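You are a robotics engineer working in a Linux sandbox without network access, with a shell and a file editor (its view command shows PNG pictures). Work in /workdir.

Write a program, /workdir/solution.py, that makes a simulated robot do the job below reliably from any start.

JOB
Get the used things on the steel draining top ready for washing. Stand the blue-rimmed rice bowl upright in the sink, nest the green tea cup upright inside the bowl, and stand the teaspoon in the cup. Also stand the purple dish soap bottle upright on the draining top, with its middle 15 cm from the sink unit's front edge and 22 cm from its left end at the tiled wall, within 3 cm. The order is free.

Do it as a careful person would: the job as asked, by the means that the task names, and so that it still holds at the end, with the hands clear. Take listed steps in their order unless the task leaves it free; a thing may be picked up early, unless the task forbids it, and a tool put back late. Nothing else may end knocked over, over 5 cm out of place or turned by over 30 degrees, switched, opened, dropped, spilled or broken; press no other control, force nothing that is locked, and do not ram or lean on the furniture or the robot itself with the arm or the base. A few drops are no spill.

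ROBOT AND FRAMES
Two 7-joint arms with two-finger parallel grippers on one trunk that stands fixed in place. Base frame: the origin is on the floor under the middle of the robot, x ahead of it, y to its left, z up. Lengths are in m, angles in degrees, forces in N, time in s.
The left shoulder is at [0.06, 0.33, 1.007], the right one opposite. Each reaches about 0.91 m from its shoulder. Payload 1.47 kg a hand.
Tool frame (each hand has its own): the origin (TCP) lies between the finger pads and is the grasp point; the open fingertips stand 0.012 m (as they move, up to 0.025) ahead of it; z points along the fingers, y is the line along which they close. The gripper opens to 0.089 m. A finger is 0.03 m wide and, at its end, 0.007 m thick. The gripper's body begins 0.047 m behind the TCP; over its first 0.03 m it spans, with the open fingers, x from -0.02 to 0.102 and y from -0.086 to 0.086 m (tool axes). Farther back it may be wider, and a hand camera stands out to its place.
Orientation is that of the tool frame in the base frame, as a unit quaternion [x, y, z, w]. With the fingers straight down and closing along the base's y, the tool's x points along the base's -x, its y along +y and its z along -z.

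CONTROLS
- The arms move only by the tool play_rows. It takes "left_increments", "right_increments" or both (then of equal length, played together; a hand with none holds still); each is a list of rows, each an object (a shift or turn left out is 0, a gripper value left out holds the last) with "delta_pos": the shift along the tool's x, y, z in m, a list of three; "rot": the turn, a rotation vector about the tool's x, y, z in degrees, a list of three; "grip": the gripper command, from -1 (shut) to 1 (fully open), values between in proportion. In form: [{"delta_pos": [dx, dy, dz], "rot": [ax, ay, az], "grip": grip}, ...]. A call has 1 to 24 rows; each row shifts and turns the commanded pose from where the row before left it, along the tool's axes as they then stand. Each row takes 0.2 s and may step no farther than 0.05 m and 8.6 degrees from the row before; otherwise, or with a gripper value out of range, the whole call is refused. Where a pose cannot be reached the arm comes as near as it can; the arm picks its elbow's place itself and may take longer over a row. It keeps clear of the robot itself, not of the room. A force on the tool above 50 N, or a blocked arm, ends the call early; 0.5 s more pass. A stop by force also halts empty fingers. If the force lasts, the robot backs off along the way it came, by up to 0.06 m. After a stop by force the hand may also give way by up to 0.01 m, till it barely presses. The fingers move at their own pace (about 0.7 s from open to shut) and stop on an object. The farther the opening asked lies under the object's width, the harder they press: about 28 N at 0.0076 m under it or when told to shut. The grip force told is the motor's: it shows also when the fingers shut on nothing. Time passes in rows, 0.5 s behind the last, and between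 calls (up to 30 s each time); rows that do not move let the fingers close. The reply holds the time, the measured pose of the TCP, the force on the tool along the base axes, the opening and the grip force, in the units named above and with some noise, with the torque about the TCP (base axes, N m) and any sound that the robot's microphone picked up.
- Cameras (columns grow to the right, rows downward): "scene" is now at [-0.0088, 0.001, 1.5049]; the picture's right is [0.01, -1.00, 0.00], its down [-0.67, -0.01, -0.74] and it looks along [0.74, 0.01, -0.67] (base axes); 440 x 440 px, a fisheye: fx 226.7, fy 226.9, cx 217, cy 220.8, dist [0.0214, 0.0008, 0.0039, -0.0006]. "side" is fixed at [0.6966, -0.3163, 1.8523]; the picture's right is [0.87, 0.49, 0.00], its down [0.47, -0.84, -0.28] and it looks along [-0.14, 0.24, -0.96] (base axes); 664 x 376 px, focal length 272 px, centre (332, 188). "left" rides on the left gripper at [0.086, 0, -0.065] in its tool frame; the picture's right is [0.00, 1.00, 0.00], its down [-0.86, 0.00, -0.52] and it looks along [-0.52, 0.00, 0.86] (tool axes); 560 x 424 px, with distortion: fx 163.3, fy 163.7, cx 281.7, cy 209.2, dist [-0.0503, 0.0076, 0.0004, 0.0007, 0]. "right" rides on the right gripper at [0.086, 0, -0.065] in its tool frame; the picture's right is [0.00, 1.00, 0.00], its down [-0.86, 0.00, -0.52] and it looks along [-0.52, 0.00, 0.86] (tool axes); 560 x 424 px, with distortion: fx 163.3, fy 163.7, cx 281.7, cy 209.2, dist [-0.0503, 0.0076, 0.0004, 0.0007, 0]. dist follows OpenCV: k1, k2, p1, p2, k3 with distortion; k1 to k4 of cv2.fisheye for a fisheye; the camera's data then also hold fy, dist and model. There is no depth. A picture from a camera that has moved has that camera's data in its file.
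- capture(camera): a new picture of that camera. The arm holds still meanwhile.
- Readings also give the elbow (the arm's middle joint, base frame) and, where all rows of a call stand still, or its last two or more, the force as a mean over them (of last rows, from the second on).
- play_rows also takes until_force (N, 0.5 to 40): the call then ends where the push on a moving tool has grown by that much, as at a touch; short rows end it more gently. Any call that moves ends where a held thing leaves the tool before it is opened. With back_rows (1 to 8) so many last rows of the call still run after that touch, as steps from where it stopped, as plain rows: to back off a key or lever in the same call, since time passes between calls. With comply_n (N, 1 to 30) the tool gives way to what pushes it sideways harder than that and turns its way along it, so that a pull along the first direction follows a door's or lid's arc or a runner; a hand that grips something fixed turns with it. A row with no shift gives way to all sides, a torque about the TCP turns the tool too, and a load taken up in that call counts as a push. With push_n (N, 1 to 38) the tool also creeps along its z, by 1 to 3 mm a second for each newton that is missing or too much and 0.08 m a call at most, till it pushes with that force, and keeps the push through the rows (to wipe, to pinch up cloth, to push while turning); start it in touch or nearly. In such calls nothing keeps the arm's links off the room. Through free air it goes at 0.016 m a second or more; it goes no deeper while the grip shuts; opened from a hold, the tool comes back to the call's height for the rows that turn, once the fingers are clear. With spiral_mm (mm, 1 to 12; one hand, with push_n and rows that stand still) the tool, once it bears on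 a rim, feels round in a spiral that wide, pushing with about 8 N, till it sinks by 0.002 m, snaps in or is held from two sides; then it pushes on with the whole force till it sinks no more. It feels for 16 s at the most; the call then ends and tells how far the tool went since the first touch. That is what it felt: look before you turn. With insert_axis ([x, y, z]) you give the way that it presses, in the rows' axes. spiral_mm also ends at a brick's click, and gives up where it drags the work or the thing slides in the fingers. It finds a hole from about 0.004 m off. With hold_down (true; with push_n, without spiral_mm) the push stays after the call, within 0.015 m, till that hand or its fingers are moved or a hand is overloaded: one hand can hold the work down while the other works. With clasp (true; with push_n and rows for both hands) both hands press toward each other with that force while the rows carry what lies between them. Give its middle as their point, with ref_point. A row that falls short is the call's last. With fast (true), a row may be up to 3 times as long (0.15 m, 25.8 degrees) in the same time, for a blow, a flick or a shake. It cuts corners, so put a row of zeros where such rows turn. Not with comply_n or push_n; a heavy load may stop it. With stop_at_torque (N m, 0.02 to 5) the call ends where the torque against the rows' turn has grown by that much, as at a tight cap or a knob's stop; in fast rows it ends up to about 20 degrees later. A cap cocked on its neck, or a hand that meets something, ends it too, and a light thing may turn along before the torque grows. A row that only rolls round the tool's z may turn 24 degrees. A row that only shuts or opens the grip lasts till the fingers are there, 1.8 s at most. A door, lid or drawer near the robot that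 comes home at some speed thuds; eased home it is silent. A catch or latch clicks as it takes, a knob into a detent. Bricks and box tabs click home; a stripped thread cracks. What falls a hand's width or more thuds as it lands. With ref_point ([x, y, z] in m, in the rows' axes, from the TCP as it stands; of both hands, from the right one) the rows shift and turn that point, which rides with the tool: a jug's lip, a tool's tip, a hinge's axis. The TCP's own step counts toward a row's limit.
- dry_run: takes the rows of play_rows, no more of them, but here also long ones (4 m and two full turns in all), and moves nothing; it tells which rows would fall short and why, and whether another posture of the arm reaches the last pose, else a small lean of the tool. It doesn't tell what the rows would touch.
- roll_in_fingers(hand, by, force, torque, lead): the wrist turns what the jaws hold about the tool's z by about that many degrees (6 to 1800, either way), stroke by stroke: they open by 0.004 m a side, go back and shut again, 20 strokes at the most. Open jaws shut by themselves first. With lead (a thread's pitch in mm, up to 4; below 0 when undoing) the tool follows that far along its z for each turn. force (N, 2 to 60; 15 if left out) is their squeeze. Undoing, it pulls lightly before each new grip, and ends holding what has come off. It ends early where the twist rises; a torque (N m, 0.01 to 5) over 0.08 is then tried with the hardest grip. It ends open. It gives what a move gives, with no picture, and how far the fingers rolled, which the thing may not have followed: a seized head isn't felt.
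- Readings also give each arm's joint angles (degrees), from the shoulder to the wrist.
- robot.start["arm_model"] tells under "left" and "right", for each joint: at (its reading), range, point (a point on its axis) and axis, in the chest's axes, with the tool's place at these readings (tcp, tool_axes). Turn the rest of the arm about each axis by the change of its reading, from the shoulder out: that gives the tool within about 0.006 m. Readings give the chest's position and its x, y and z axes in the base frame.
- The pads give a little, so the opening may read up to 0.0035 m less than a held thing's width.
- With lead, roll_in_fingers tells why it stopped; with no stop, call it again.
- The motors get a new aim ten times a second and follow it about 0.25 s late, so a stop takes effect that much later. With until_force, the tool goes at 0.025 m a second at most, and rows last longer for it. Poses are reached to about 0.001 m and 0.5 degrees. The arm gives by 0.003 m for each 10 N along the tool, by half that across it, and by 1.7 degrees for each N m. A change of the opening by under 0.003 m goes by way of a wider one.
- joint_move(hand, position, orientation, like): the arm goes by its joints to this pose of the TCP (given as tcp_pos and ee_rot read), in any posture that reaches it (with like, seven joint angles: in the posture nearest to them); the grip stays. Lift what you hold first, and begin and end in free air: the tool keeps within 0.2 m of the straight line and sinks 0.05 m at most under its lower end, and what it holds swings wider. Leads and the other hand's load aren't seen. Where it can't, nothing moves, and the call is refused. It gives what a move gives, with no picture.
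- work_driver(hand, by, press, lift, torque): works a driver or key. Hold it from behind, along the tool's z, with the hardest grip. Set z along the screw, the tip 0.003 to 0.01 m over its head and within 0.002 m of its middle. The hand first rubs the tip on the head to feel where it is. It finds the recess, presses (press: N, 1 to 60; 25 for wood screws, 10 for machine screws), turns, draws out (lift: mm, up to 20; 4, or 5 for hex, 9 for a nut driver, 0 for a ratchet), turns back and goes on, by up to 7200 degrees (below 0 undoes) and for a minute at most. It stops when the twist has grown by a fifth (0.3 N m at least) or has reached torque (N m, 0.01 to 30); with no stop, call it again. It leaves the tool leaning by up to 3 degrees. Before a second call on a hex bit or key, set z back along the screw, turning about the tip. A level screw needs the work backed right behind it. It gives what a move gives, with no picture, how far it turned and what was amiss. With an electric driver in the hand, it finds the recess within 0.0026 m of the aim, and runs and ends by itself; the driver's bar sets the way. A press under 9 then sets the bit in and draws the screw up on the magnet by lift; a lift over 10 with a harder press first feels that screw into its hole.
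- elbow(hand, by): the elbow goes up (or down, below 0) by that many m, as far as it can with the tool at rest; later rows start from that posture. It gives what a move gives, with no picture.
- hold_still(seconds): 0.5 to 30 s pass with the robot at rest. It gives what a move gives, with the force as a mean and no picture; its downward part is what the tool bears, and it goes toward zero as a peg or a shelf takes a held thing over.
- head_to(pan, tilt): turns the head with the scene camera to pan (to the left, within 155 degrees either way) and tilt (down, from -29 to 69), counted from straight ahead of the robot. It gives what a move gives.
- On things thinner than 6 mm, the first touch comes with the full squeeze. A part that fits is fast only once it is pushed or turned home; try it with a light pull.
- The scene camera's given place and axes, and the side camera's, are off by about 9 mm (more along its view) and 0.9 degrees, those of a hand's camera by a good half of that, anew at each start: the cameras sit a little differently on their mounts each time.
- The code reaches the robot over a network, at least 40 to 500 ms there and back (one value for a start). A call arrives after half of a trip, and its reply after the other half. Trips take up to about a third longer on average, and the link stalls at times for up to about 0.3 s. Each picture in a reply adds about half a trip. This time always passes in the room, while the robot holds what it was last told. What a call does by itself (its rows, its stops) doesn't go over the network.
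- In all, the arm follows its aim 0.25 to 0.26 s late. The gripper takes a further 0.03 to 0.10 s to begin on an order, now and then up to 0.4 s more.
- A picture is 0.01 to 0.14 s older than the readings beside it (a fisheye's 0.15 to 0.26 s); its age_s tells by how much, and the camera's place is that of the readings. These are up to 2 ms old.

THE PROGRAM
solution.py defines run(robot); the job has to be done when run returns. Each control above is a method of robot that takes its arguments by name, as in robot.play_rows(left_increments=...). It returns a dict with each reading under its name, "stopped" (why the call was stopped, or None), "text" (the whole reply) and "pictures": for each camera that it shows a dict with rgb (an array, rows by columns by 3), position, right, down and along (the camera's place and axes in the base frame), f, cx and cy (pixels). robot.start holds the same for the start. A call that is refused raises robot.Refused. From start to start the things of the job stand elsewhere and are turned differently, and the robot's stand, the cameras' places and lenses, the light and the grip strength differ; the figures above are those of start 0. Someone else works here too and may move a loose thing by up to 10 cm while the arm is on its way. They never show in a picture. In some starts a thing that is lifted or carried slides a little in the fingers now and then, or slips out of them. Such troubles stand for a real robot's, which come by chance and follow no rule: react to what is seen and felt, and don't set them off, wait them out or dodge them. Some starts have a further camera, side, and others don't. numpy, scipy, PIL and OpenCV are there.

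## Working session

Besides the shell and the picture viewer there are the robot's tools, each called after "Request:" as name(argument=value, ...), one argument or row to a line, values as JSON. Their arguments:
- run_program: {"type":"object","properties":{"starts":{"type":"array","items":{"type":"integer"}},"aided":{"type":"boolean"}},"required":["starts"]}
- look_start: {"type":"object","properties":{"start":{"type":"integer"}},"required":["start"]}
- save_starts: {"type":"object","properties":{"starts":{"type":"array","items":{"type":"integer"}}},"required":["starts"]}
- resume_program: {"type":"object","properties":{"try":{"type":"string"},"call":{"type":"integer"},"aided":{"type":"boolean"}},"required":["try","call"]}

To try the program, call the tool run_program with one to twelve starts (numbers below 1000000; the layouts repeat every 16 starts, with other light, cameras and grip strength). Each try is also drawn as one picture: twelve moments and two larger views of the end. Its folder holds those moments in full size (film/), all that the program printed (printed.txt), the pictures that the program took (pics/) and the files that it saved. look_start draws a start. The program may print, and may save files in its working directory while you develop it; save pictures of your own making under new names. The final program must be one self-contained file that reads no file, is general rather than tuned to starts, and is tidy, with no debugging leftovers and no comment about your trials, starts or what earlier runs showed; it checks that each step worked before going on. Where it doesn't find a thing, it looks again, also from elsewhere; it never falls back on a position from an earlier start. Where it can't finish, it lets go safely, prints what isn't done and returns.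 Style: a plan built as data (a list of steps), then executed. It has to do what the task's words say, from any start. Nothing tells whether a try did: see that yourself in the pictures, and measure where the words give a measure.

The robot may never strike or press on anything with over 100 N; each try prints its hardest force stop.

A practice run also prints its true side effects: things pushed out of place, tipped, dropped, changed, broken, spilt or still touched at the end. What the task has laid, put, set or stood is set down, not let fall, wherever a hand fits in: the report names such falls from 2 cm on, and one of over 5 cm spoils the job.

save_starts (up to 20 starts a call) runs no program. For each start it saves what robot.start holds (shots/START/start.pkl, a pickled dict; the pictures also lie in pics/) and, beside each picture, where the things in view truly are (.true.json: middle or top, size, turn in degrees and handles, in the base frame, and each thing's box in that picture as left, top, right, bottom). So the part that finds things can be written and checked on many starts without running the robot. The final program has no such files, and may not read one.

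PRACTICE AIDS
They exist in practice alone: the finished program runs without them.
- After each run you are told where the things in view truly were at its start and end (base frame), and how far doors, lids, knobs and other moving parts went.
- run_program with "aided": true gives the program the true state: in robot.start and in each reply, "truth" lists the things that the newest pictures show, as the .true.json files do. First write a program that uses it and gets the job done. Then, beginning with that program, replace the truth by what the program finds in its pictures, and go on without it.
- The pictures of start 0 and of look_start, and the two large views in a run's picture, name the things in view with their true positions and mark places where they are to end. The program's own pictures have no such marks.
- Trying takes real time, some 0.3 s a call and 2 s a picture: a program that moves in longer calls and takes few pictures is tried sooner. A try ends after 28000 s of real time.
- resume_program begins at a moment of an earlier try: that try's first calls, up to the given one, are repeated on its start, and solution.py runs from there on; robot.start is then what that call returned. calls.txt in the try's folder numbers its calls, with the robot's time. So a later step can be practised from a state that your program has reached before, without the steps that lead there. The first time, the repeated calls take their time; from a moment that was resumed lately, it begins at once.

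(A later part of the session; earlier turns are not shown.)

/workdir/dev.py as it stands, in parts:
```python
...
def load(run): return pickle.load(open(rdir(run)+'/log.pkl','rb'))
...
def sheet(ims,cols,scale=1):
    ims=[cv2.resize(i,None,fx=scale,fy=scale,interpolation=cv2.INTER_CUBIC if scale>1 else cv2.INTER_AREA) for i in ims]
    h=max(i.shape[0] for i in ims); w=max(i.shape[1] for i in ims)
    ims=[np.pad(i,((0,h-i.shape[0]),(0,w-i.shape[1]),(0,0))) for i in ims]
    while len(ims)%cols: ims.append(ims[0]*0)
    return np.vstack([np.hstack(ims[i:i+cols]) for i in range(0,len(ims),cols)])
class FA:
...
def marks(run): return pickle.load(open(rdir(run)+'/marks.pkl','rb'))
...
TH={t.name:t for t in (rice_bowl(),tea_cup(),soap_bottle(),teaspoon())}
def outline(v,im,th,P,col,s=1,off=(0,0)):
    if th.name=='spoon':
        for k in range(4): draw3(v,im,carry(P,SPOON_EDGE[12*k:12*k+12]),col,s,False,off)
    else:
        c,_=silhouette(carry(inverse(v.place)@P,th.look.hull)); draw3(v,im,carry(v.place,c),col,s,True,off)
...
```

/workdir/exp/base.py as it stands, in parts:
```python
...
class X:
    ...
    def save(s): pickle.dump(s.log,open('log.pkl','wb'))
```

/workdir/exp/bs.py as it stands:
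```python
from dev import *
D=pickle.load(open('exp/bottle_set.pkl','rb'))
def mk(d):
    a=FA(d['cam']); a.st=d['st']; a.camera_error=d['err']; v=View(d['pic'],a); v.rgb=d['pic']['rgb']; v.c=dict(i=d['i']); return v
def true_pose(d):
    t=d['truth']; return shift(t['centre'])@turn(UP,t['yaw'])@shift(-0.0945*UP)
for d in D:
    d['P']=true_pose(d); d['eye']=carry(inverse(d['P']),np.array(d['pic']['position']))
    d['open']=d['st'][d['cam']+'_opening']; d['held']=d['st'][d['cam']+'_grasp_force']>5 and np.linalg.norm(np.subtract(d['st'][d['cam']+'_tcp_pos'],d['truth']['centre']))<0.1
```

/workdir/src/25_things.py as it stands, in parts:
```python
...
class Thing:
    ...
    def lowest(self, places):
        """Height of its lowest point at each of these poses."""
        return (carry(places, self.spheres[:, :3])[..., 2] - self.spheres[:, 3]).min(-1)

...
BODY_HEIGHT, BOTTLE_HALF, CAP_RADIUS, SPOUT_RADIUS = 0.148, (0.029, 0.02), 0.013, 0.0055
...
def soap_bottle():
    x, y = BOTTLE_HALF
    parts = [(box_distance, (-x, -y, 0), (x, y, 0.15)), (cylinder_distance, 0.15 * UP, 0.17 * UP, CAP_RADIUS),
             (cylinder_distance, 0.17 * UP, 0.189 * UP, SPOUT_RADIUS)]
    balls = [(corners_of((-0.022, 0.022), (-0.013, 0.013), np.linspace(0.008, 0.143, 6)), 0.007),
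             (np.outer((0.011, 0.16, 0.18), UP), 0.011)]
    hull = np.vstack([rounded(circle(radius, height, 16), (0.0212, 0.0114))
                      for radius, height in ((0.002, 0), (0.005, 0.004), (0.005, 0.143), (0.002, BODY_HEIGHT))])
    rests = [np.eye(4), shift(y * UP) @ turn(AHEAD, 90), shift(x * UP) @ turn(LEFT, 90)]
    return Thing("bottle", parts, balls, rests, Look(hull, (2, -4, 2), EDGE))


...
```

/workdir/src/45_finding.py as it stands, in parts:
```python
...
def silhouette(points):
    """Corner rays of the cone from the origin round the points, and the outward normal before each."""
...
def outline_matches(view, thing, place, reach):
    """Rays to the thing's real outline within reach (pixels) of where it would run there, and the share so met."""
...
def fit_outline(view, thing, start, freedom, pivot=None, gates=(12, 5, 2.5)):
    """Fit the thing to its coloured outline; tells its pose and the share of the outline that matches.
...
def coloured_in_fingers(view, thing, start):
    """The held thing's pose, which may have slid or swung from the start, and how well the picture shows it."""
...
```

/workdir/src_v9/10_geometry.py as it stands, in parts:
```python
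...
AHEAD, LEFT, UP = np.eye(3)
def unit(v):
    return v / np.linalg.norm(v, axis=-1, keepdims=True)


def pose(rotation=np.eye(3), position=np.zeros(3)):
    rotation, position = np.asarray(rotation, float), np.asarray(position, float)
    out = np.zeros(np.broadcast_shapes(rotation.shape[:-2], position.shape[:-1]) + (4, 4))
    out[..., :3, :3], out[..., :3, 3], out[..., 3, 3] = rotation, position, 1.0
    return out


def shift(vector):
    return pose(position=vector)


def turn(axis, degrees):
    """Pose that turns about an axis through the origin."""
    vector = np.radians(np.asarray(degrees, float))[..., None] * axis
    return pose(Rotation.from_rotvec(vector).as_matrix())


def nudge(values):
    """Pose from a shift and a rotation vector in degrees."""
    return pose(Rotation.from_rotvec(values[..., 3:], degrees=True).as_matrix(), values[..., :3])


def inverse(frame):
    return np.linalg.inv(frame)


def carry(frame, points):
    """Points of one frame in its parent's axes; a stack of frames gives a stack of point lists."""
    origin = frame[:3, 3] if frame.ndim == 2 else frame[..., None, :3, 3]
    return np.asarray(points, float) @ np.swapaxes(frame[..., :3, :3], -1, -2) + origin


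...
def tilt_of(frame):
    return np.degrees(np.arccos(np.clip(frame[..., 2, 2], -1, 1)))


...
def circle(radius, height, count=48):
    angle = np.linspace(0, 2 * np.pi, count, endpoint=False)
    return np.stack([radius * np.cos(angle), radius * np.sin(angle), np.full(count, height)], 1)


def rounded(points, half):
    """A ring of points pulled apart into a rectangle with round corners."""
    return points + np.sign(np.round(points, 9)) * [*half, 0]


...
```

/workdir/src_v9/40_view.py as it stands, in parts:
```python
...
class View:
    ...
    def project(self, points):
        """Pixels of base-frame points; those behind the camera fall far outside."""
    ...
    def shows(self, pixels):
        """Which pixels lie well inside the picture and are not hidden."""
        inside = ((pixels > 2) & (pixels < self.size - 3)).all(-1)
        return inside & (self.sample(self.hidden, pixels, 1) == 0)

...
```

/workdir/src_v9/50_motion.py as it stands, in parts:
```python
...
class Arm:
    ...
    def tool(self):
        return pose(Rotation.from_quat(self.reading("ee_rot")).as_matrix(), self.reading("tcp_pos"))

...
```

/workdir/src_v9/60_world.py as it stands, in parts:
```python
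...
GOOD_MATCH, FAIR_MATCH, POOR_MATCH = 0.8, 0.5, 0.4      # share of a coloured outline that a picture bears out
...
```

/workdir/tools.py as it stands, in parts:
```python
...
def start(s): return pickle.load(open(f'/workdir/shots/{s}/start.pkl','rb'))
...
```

View /workdir/pics/t.png

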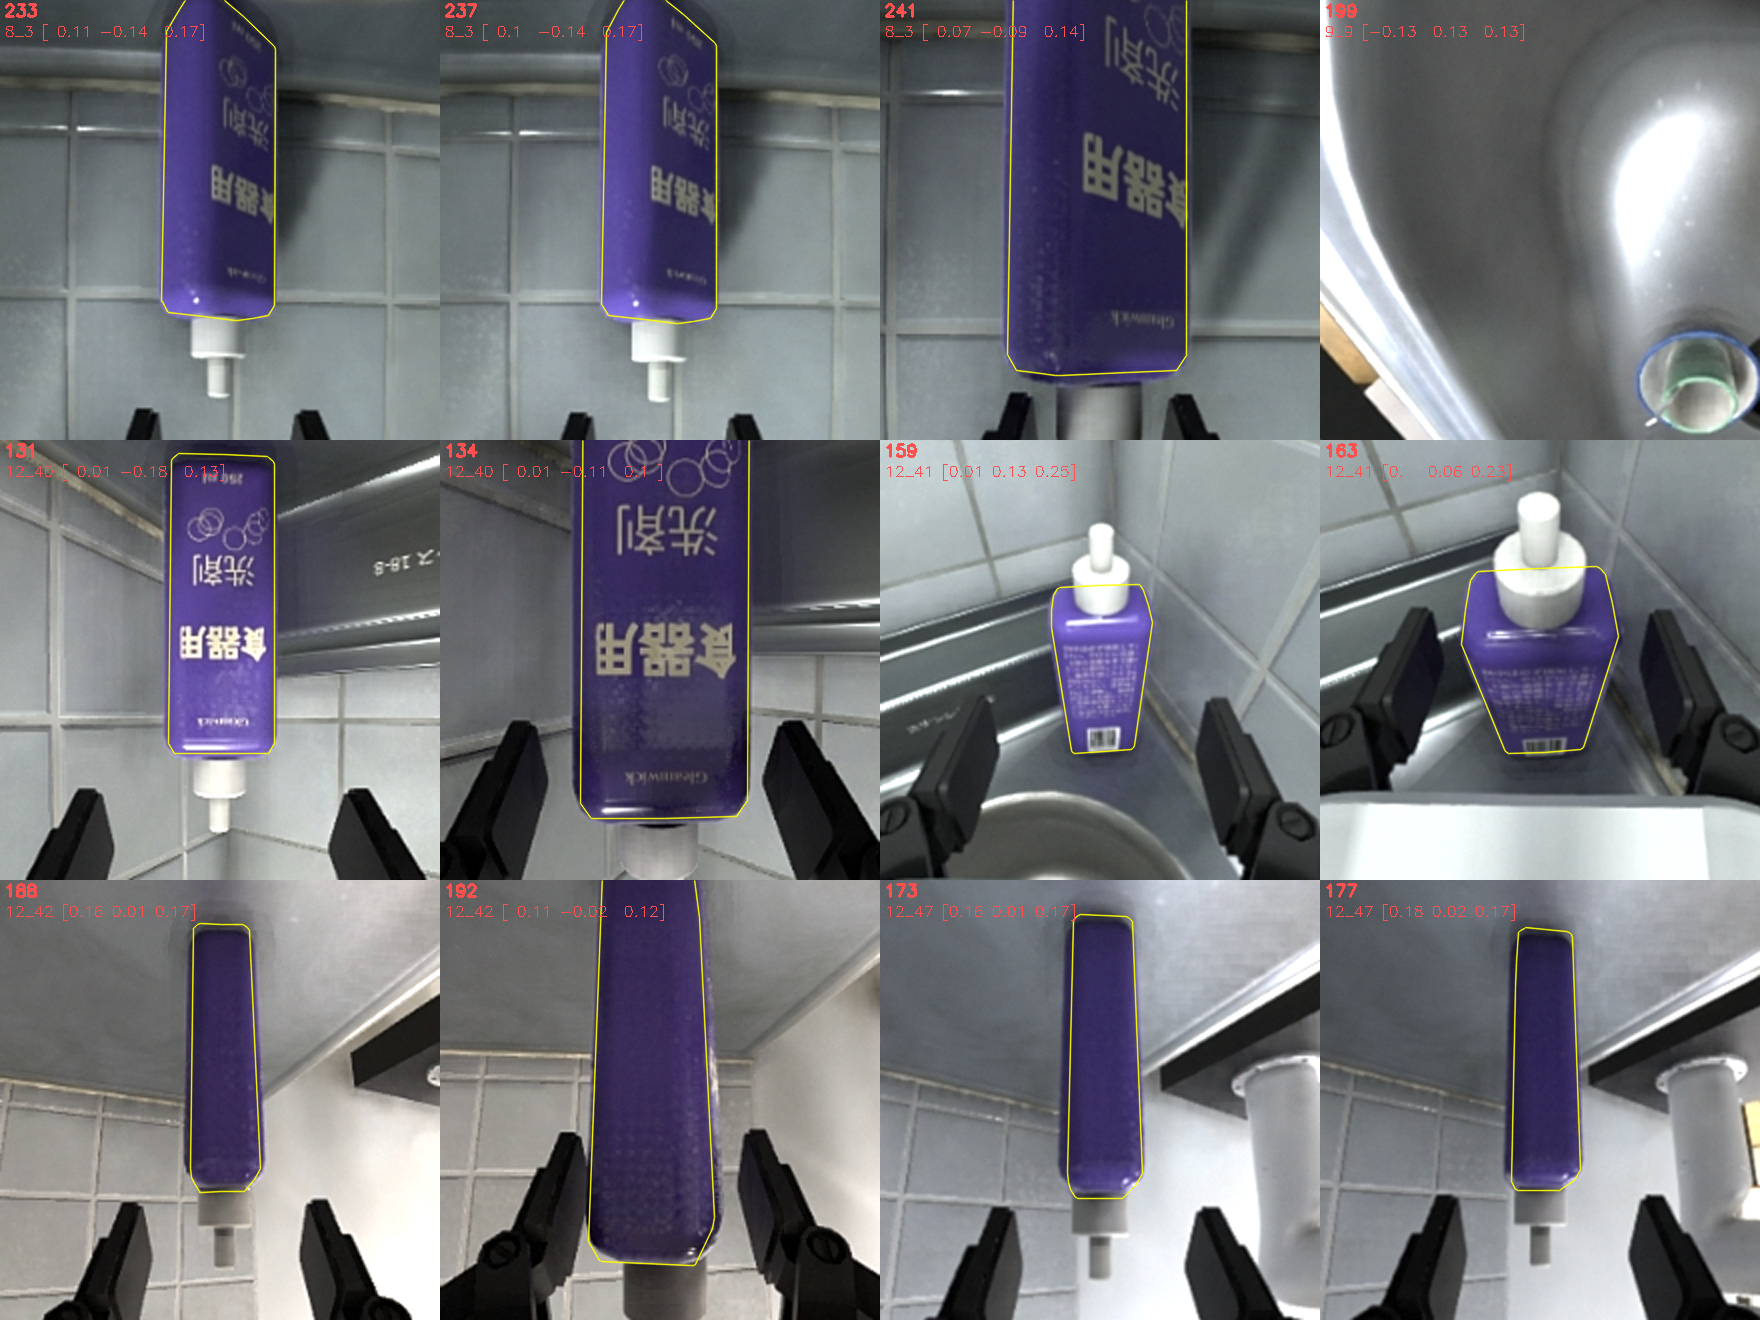

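```bash
cd /workdir && cat > /tmp/e4.py <<'E'
import sys; sys.path.insert(0,'/workdir/exp')
from bs import *
def hull(p):
    a,b,z0,z1,r,e=p
    rings=[]
    for ang in (15,45,75,90):
        s,c=np.sin(np.radians(ang)),np.cos(np.radians(ang))
        rad=r-e+e*s
        rings+=[rounded(circle(max(rad,1e-4),z,16)@turn(UP,11.25)[:3,:3],(a-r,b-r)) for z in (z0+e-e*c,z1-e+e*c)]
    return np.vstack(rings)
th=TH['bottle']
sel=[d for d in D if d['truth']['tilt']==0 and np.linalg.norm(d['eye']-[0,0,.1])<0.3]
side=[d for d in sel if np.hypot(*d['eye'][:2])>0.06]; top=[d for d in sel if np.hypot(*d['eye'][:2])<=0.06]
print(len(side),len(top))
p=np.array([.0285,.0195,0,.149,.011,.009])
use=[]
for d in side+top[::2]:
    v=mk(d); th.look=th.look._replace(hull=hull(p))
    if not v.shows(v.project(carry(d['P'],[[0,0,.14]])))[0]: continue
    f,m=fit_outline(v,th,d['P'],[0.002,0.002,0.002,0,0,2],gates=(5,3))
    if m>0.5: use.append((d,v,f))
print(len(use))
for it in range(3):
    th.look=th.look._replace(hull=hull(p))
    R=[outline_matches(v,th,f,3)[0] for d,v,f in use]
    def one(k,p,x):
        d,v,f=use[k]; P=shift(x[:3]*0.002)@d['P']@turn(UP,x[3]*1.0)
        n=silhouette(carry(inverse(v.place)@P,hull(p)))[1]
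        return np.concatenate([(R[k]@n.T).max(1)*v.focal/3,x])
    X=np.zeros((len(use),4))
    for sub in range(3):
        A=np.zeros((6,6)); g=np.zeros(6); tot=[]
        for k in range(len(use)):
            X[k]=least_squares(lambda x: one(k,p,x),X[k]+1e-3,loss='soft_l1',f_scale=0.3,diff_step=1e-3,max_nfev=6).x
            r=one(k,p,X[k]); w=1/np.sqrt(np.sqrt(1+(r/0.3)**2)); w[-4:]=1
            Jp=np.array([(one(k,p+2e-4*e,X[k])-r)/2e-4 for e in np.eye(6)]).T*w[:,None]
            Jx=np.array([(one(k,p,X[k]+0.05*e)-r)/0.05 for e in np.eye(4)]).T*w[:,None]
            M=np.eye(len(r))-Jx@np.linalg.pinv(Jx)
            A+=Jp.T@M@Jp; g+=Jp.T@M@(r*w); tot.append(np.abs(r[:-4]).mean()*3)
        p=p-np.linalg.solve(A+np.eye(6)*1e5,g); p[5]=min(p[5],p[4])
        print(p,np.mean(tot),X.mean(0),X.std(0))
    use=[(d,v,shift(x[:3]*0.002)@d['P']@turn(UP,x[3])) for (d,v,f),x in zip(use,X)]
E
time python /tmp/e4.py
```

```text
71 93
96
[0.0281 0.0193 0.0041 0.1486 0.0118 0.0083] 0.9477062124924801 [-0.0136 -0.0027 -0.0082  0.0006] [0.0357 0.0427 0.0201 0.0055]
[0.028  0.0192 0.0053 0.1483 0.012  0.0076] 0.5104249195186604 [-0.1983  0.135  -0.0446 -0.0065] [0.3085 0.5092 0.4444 0.1024]
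[0.028  0.0192 0.0056 0.148  0.012  0.0072] 0.5120508219131455 [-0.2095  0.1431  0.0024 -0.0062] [0.2944 0.4345 0.4856 0.1264]
[0.028  0.0193 0.0056 0.1481 0.012  0.0074] 0.7724840028018173 [-0.023   0.0051 -0.      0.001 ] [0.0361 0.0395 0.019  0.0042]
[0.028  0.0192 0.0057 0.1481 0.0121 0.0074] 0.5142984239095286 [-0.2034  0.1341  0.0024 -0.0055] [0.2915 0.443  0.4448 0.1147]
[0.028  0.0192 0.0058 0.1481 0.0121 0.0073] 0.5128073480741033 [-0.2055  0.1358  0.0095 -0.0081] [0.2919 0.4355 0.4903 0.1375]
[0.028  0.0193 0.0057 0.1481 0.012  0.0075] 0.7743744061343976 [-0.0226  0.0047 -0.0005  0.0008] [0.0365 0.0392 0.0194 0.0044]
[0.028  0.0193 0.0057 0.1481 0.0121 0.0074] 0.5130840873578202 [-0.2044  0.1239 -0.0001 -0.0062] [0.2896 0.4342 0.4548 0.1166]
[0.028  0.0193 0.0058 0.1481 0.0121 0.0073] 0.5112444426910642 [-0.2063  0.1242  0.0079 -0.0073] [0.2894 0.4288 0.4963 0.1361]
real	0m27.413s
user	0m26.657s
sys	0m0.940s
```

```bash
cd /workdir && rm -rf src_v10 && cp -r src src_v10 && cat exp/ed.py && python - <<'E'
import sys; sys.path.insert(0,'exp')
from ed import *
sub(25,'''    hull = np.vstack([rounded(circle(radius, height, 16), (0.0212, 0.0114))
                      for radius, height in ((0.002, 0), (0.005, 0.004), (0.005, 0.143), (0.002, BODY_HEIGHT))])
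''','''    hull = np.vstack([rounded(circle(radius, height, 20), (0.016, 0.0074))
                      for radius, inset in ((0.0065, 0), (0.01, 0.002), (0.012, 0.007))
                      for height in (0.006 + inset, BODY_HEIGHT - inset)])
''')
E
cat > exp/held_set.py <<'E'
import sys; sys.path.insert(0,'/workdir/exp')
from bs import *
EP=[]; cur=None; last=None
for d in D:
    if d['held']:
        if cur is None or cur['run']!=d['run'] or d['i']-cur['ds'][-1]['i']>9:
            L=load(d['run']); 
            # last closing before this picture
            st=dict(L[0][2]); close=None
            for j,(n,k,o) in enumerate(L[1:d['i']],1):
                if n in('capture','dry_run'): continue
                before=st.get(d['cam']+'_grasp_force',0); st.update(o)
                if before<5 and st[d['cam']+'_grasp_force']>5: close=(j,dict(st))
            a=FA(d['cam']); a.st=close[1]
            bel=[m for m in marks(d['run']) if m[0]<close[0]][-1][2]['bottle']
            cur=dict(run=d['run'],close=close[0],in_hand=inverse(a.tool)@bel,ds=[]); EP.append(cur)
        cur['ds'].append(d)
pickle.dump(EP,open('exp/held_set.pkl','wb'))
for e in EP: print(e['run'],e['close'],len(e['ds']),e['ds'][0]['open'])
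E
python exp/held_set.py
```

```text
def sub(f,a,b,n=1):
    f='/workdir/src/'+[x for x in __import__('os').listdir('/workdir/src') if x.startswith(str(f))][0]
    s=open(f).read(); assert s.count(a)>=1,(f,a); assert n!=1 or s.count(a)==1,(f,a,s.count(a)); open(f,'w').write(s.replace(a,b))
def between(f,a,b,new):
    """replace from the start of a up to (not including) b"""
    f='/workdir/src/'+[x for x in __import__('os').listdir('/workdir/src') if x.startswith(str(f))][0]
    s=open(f).read(); i=s.index(a); j=len(s) if b is None else s.index(b,i+1); open(f,'w').write(s[:i]+new+s[j:])
8_0 200 3 0.0276
8_2 283 3 0.0277
8_3 256 1 0.0278
8_4 153 3 0.0283
9_13 143 3 0.0277
9_15 190 3 0.0283
9_3 164 1 0.0277
9_4 159 3 0.0277
9_5 131 3 0.0277
9_6 141 1 0.0276
9_6 179 2 0.0579
9_6 200 4 0.058
9_6 235 3 0.0578
9_7 178 3 0.0278
9_9 166 3 0.0278
12_32 218 3 0.0278
12_34 130 3 0.0276
12_35 149 3 0.0277
12_40 135 3 0.0588
12_41 164 3 0.0591
12_42 160 3 0.0586
12_42 193 44 0.0402
12_43 159 3 0.0275
12_47 145 3 0.058
12_47 182 18 0.0397
```

```bash
cd /workdir && cat > /tmp/e5.py <<'E'
import sys; sys.path.insert(0,'/workdir/exp')
from dev import *
from bs import mk
EP=pickle.load(open('exp/held_set.pkl','rb'))
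th=TH['bottle']
for e in EP:
    ih=e['in_hand']; line=[]
    for d in e['ds'][:4]:
        v=mk(d); st=v.tool@ih
        f,m=coloured_in_fingers(v,th,st)
        if m>FAIR_MATCH: ih=inverse(v.tool)@f
        P=v.tool@ih; t=d['truth']
        er=1000*(carry(P,[0,0,.0945])-t['centre']); e0=1000*(carry(v.tool@e['in_hand'],[0,0,.0945])-t['centre'])
        line.append('%.2f xy%2.0f z%3.0f(%3.0f) t%2.0f/%2d'%(m,np.hypot(*er[:2]),er[2],e0[2],tilt_of(P),t['tilt']))
    print('%-6s %.3f'%(e['run'],e['ds'][0]['open']),' | '.join(line))
E
python /tmp/e5.py
```

```text
8_0    0.028 0.50 xy 0 z  1(  1) t 0/ 0 | 0.53 xy 1 z  4(  1) t 1/ 1 | 0.55 xy 4 z -5(  2) t 3/ 2
8_2    0.028 0.65 xy 2 z -4( -1) t 1/ 0 | 0.75 xy 2 z -5( -1) t 3/ 2 | 0.72 xy 3 z -6( -1) t 2/ 2
8_3    0.028 0.52 xy 7 z -1(  1) t 8/ 0
8_4    0.028 0.40 xy 1 z  0(  0) t 0/ 0 | 0.47 xy 2 z  1(  1) t 0/ 0 | 0.43 xy 2 z  1(  1) t 0/ 0
9_13   0.028 0.71 xy 2 z  3(  1) t 2/ 0 | 0.72 xy 1 z  2(  1) t 2/ 4 | 0.70 xy 1 z -5(  1) t 5/ 4
9_15   0.028 0.59 xy 2 z  1(  0) t 1/ 0 | 0.64 xy 3 z -5(  1) t 3/ 2 | 0.66 xy 3 z -4(  1) t 3/ 3
9_3    0.028 0.71 xy 2 z  3( 13) t 2/ 0
9_4    0.028 0.40 xy 0 z  1(  1) t 0/ 0 | 0.46 xy 0 z  1(  1) t 0/ 0 | 0.40 xy 1 z  1(  1) t 0/ 0
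9_5    0.028 0.54 xy 3 z -1(  0) t 4/ 0 | 0.59 xy 3 z  1(  1) t 4/ 0 | 0.56 xy 2 z  0(  1) t 9/ 6
9_6    0.028 0.80 xy 2 z  0( 13) t 3/ 0
9_6    0.058 0.70 xy 3 z  1( -1) t92/90 | 0.69 xy 3 z-15( -1) t102/90
9_6    0.058 0.73 xy 6 z -1( -1) t84/90 | 0.68 xy 6 z -1( -1) t86/90 | 0.83 xy 3 z -0(  4) t94/94 | 0.89 xy 2 z -0(  5) t90/90
9_6    0.058 0.95 xy 4 z -0( -0) t88/90 | 0.97 xy 3 z -0( -0) t 2/ 2 | 1.00 xy 3 z  0( -0) t 1/ 1
9_7    0.028 0.77 xy 3 z  2(  1) t 2/ 0 | 0.78 xy 2 z  2(  1) t 1/ 3 | 0.79 xy 2 z  0(  0) t 6/ 3
9_9    0.028 0.54 xy 5 z -9(  0) t 5/ 0 | 0.62 xy 7 z-18(  1) t 4/ 3 | 0.62 xy 6 z-18(  0) t 4/ 2
12_32  0.028 0.56 xy 2 z  3(  1) t 1/ 0 | 0.56 xy 1 z  1(  1) t 4/ 5 | 0.56 xy 1 z -0(  1) t 5/ 5
12_34  0.028 0.67 xy 3 z  2(  1) t 5/ 0 | 0.75 xy 3 z  2(  1) t 7/ 4 | 0.75 xy 3 z  2(  2) t 6/ 3
12_35  0.028 0.56 xy 2 z  0(  1) t 1/ 0 | 0.59 xy 2 z -1(  1) t 3/ 4 | 0.59 xy 3 z -1(  1) t 3/ 4
12_40  0.059 0.89 xy 2 z  3(  0) t 2/ 0 | 0.98 xy 2 z  2(  1) t 2/ 2 | 1.00 xy 2 z  1( -0) t 5/ 5
12_41  0.059 0.60 xy 0 z -1(  2) t 0/ 0 | 0.64 xy 1 z  0(  1) t 0/ 0 | 0.64 xy 2 z  1(  2) t 3/ 4
12_42  0.059 0.65 xy 4 z -1(  1) t 5/ 0 | 0.67 xy 3 z  0(  1) t 2/ 6 | 0.68 xy 5 z -1(  1) t 5/ 6
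12_42  0.040 0.99 xy 4 z -1( -1) t 1/ 0 | 0.96 xy 4 z -1( -1) t 2/ 0 | 0.98 xy 4 z -0( -1) t 0/ 3 | 0.98 xy 5 z -1( -1) t 3/ 1
12_43  0.028 0.65 xy 2 z -0(  0) t 2/ 0 | 0.67 xy 1 z  1(  3) t 3/ 2 | 0.66 xy 3 z -6(  2) t 6/ 3
12_47  0.058 0.85 xy 0 z -2(  1) t 0/ 0 | 0.68 xy 0 z -1(  1) t11/12 | 0.72 xy 8 z -2(  1) t 2/13
12_47  0.040 0.94 xy 1 z -0( -1) t 1/ 0 | 0.93 xy 3 z  0( -1) t 3/ 0 | 0.96 xy 1 z -1( -1) t 3/ 1 | 0.98 xy 1 z -1( -1) t 2/ 1
```

```bash
cd /workdir && cat > /tmp/e6.py <<'E'
import sys; sys.path.insert(0,'/workdir/exp')
from dev import *
from bs import mk
EP=pickle.load(open('exp/held_set.pkl','rb'))
th=TH['bottle']
def fit(view, thing, start, freedom, pivot, gates=(12,5,2.5), W=0.27):
    spread = np.diag(freedom)[np.asarray(freedom) > 0]
    values, to_camera, in_pivot = np.zeros(len(spread)), inverse(view.place), inverse(pivot) @ start
    def placed(values): return pivot @ nudge(values @ spread) @ in_pivot
    def misfit(values, rays):
        normals = silhouette(carry(to_camera @ placed(values), thing.look.hull))[1]
        return np.concatenate([(rays @ normals.T).max(1) * view.focal*W, values])
    for gate in gates:
        rays, _ = outline_matches(view, thing, placed(values), gate)
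        if len(rays) < 12: return start, 0.0
        values = least_squares(misfit, values + 1e-3, args=(rays,), loss="soft_l1", f_scale=gate / 6*FS(W), diff_step=1e-3, max_nfev=10).x
    return placed(values), outline_matches(view, thing, placed(values), 1)[1]
FS=lambda W: W
def cif(view,thing,start,fr,W,pen):
    fits=[]
    y=view.tool[:3,1]; z=unit(UP-y*y[2]); pivot=pose(np.transpose([np.cross(y,z),y,z]),view.tool[:3,3])
    for slide,swing in itertools.product((0,0.012),(0,-15,15)):
        guess=pivot@shift(-slide*UP)@turn(LEFT,swing)@inverse(pivot)@start
        found,match=fit(view,thing,guess,fr,pivot,W=W)
        fits.append((found,match-np.arccos(min(found[:3,2]@start[:3,2],1))/4-pen*(slide+abs(swing)>0)))
        if fits[-1][1]>0.85: break
    return max(fits,key=lambda f:f[1])
cases=[]
for e in EP:
    if e['run'] in('9_3','9_6','8_3') or e['close']==182: continue
    for d in e['ds'][:2]: cases.append((e,d,mk(d)))
def test(name,f):
    out=[]
    for sl,sw in ((0,0),(0.009,0),(0.009,12),(0.009,-12)):
        E=[]
        for e,d,v in cases:
            T=v.tool@e['in_hand']
            st=shift(sl*UP)@v.tool@turn(LEFT,sw)@e['in_hand']
            P,m=f(v,th,st)
            if m<=0.4: P=st
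            E.append((1000*(th.lowest(P)-th.lowest(T)),1000*np.linalg.norm((P[:2,3]-T[:2,3])),np.degrees(np.arccos(min(P[:3,2]@T[:3,2],1))),m))
        E=np.abs(E); out.append('z %4.1f/%4.1f xy %4.1f/%4.1f t %4.1f/%4.1f'%(E[:,0].mean(),E[:,0].max(),E[:,1].mean(),E[:,1].max(),E[:,2].mean(),E[:,2].max()))
    print('%-22s'%name,' | '.join(out),flush=True)
if __name__=='__main__':
    print(len(cases))
    test('now',coloured_in_fingers)
    for W in (1,0.3,0.1):
        for fr in ([0.002,0.001,0.008,0,8,3],):
            test(f'W{W} {fr[0]}',lambda v,t,s: cif(v,t,s,fr,W,0.05))
E
time python /tmp/e6.py
```

```text
36
now                    z  2.5/10.4 xy  5.8/18.8 t  2.4/ 7.9 | z  2.3/ 9.0 xy  6.1/18.3 t  2.3/ 7.3 | z  3.1/12.1 xy 16.2/36.5 t  6.3/12.0 | z  2.5/ 7.9 xy 10.8/36.9 t  4.0/12.3
W1 0.002               z  1.6/ 6.3 xy  3.8/18.1 t  1.3/ 5.8 | z  2.3/ 9.0 xy  4.1/20.2 t  1.5/ 6.7 | z  2.9/12.1 xy 10.0/36.5 t  3.6/12.0 | z  2.3/ 7.9 xy 10.9/36.9 t  4.0/12.0
W0.3 0.002             z  1.4/ 4.0 xy  3.6/19.1 t  1.2/ 6.2 | z  3.1/ 9.1 xy  4.4/23.0 t  1.6/ 7.9 | z  3.4/12.1 xy  9.8/36.5 t  3.6/12.0 | z  3.2/ 7.9 xy 12.2/36.9 t  4.5/12.0
W0.1 0.002             z  0.9/ 3.8 xy  3.3/18.1 t  1.1/ 5.9 | z  4.4/ 9.1 xy  3.4/22.0 t  1.2/ 7.6 | z  4.4/12.1 xy 13.2/36.5 t  4.7/12.0 | z  4.1/ 8.5 xy 15.6/37.0 t  5.6/12.0
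real	1m43.658s
user	1m43.150s
sys	0m0.652s
```

```bash
cd /workdir && cat > /tmp/e7.py <<'E'
import sys; sys.path.insert(0,'/workdir/exp'); sys.path.insert(0,'/tmp')
from e6 import *
ims=[]
for e,d,v in cases[1::2]:
    T=v.tool@e['in_hand']; P,m=cif(v,th,T,[0.002,0.001,0.008,0,8,3],0.3,0.05)
    s=2; o=np.array([190,140])
    im=cv2.resize(np.clip(v.rgb[140:370,190:380]*1.4,0,255).astype(np.uint8),None,fx=s,fy=s,interpolation=cv2.INTER_CUBIC)
    outline(v,im,th,T,(0,255,0),s,o); outline(v,im,th,P,(255,255,0),s,o)
    rays,_=outline_matches(v,th,P,2.5)
    for p in v.project(carry(v.place,rays)): cv2.circle(im,tuple(np.rint((p-o+.5)*s-.5).astype(int).tolist()),1,(255,0,0),-1)
    cv2.putText(im,'%s %.2f sw%.0f'%(e['run'],m,np.degrees(np.arccos(min(P[:3,2]@T[:3,2],1)))),(4,16),0,.55,(255,80,80),2)
    ims.append(im)
save('t',sheet(ims,5))
E
python /tmp/e7.py
```

```text
(no output)
```

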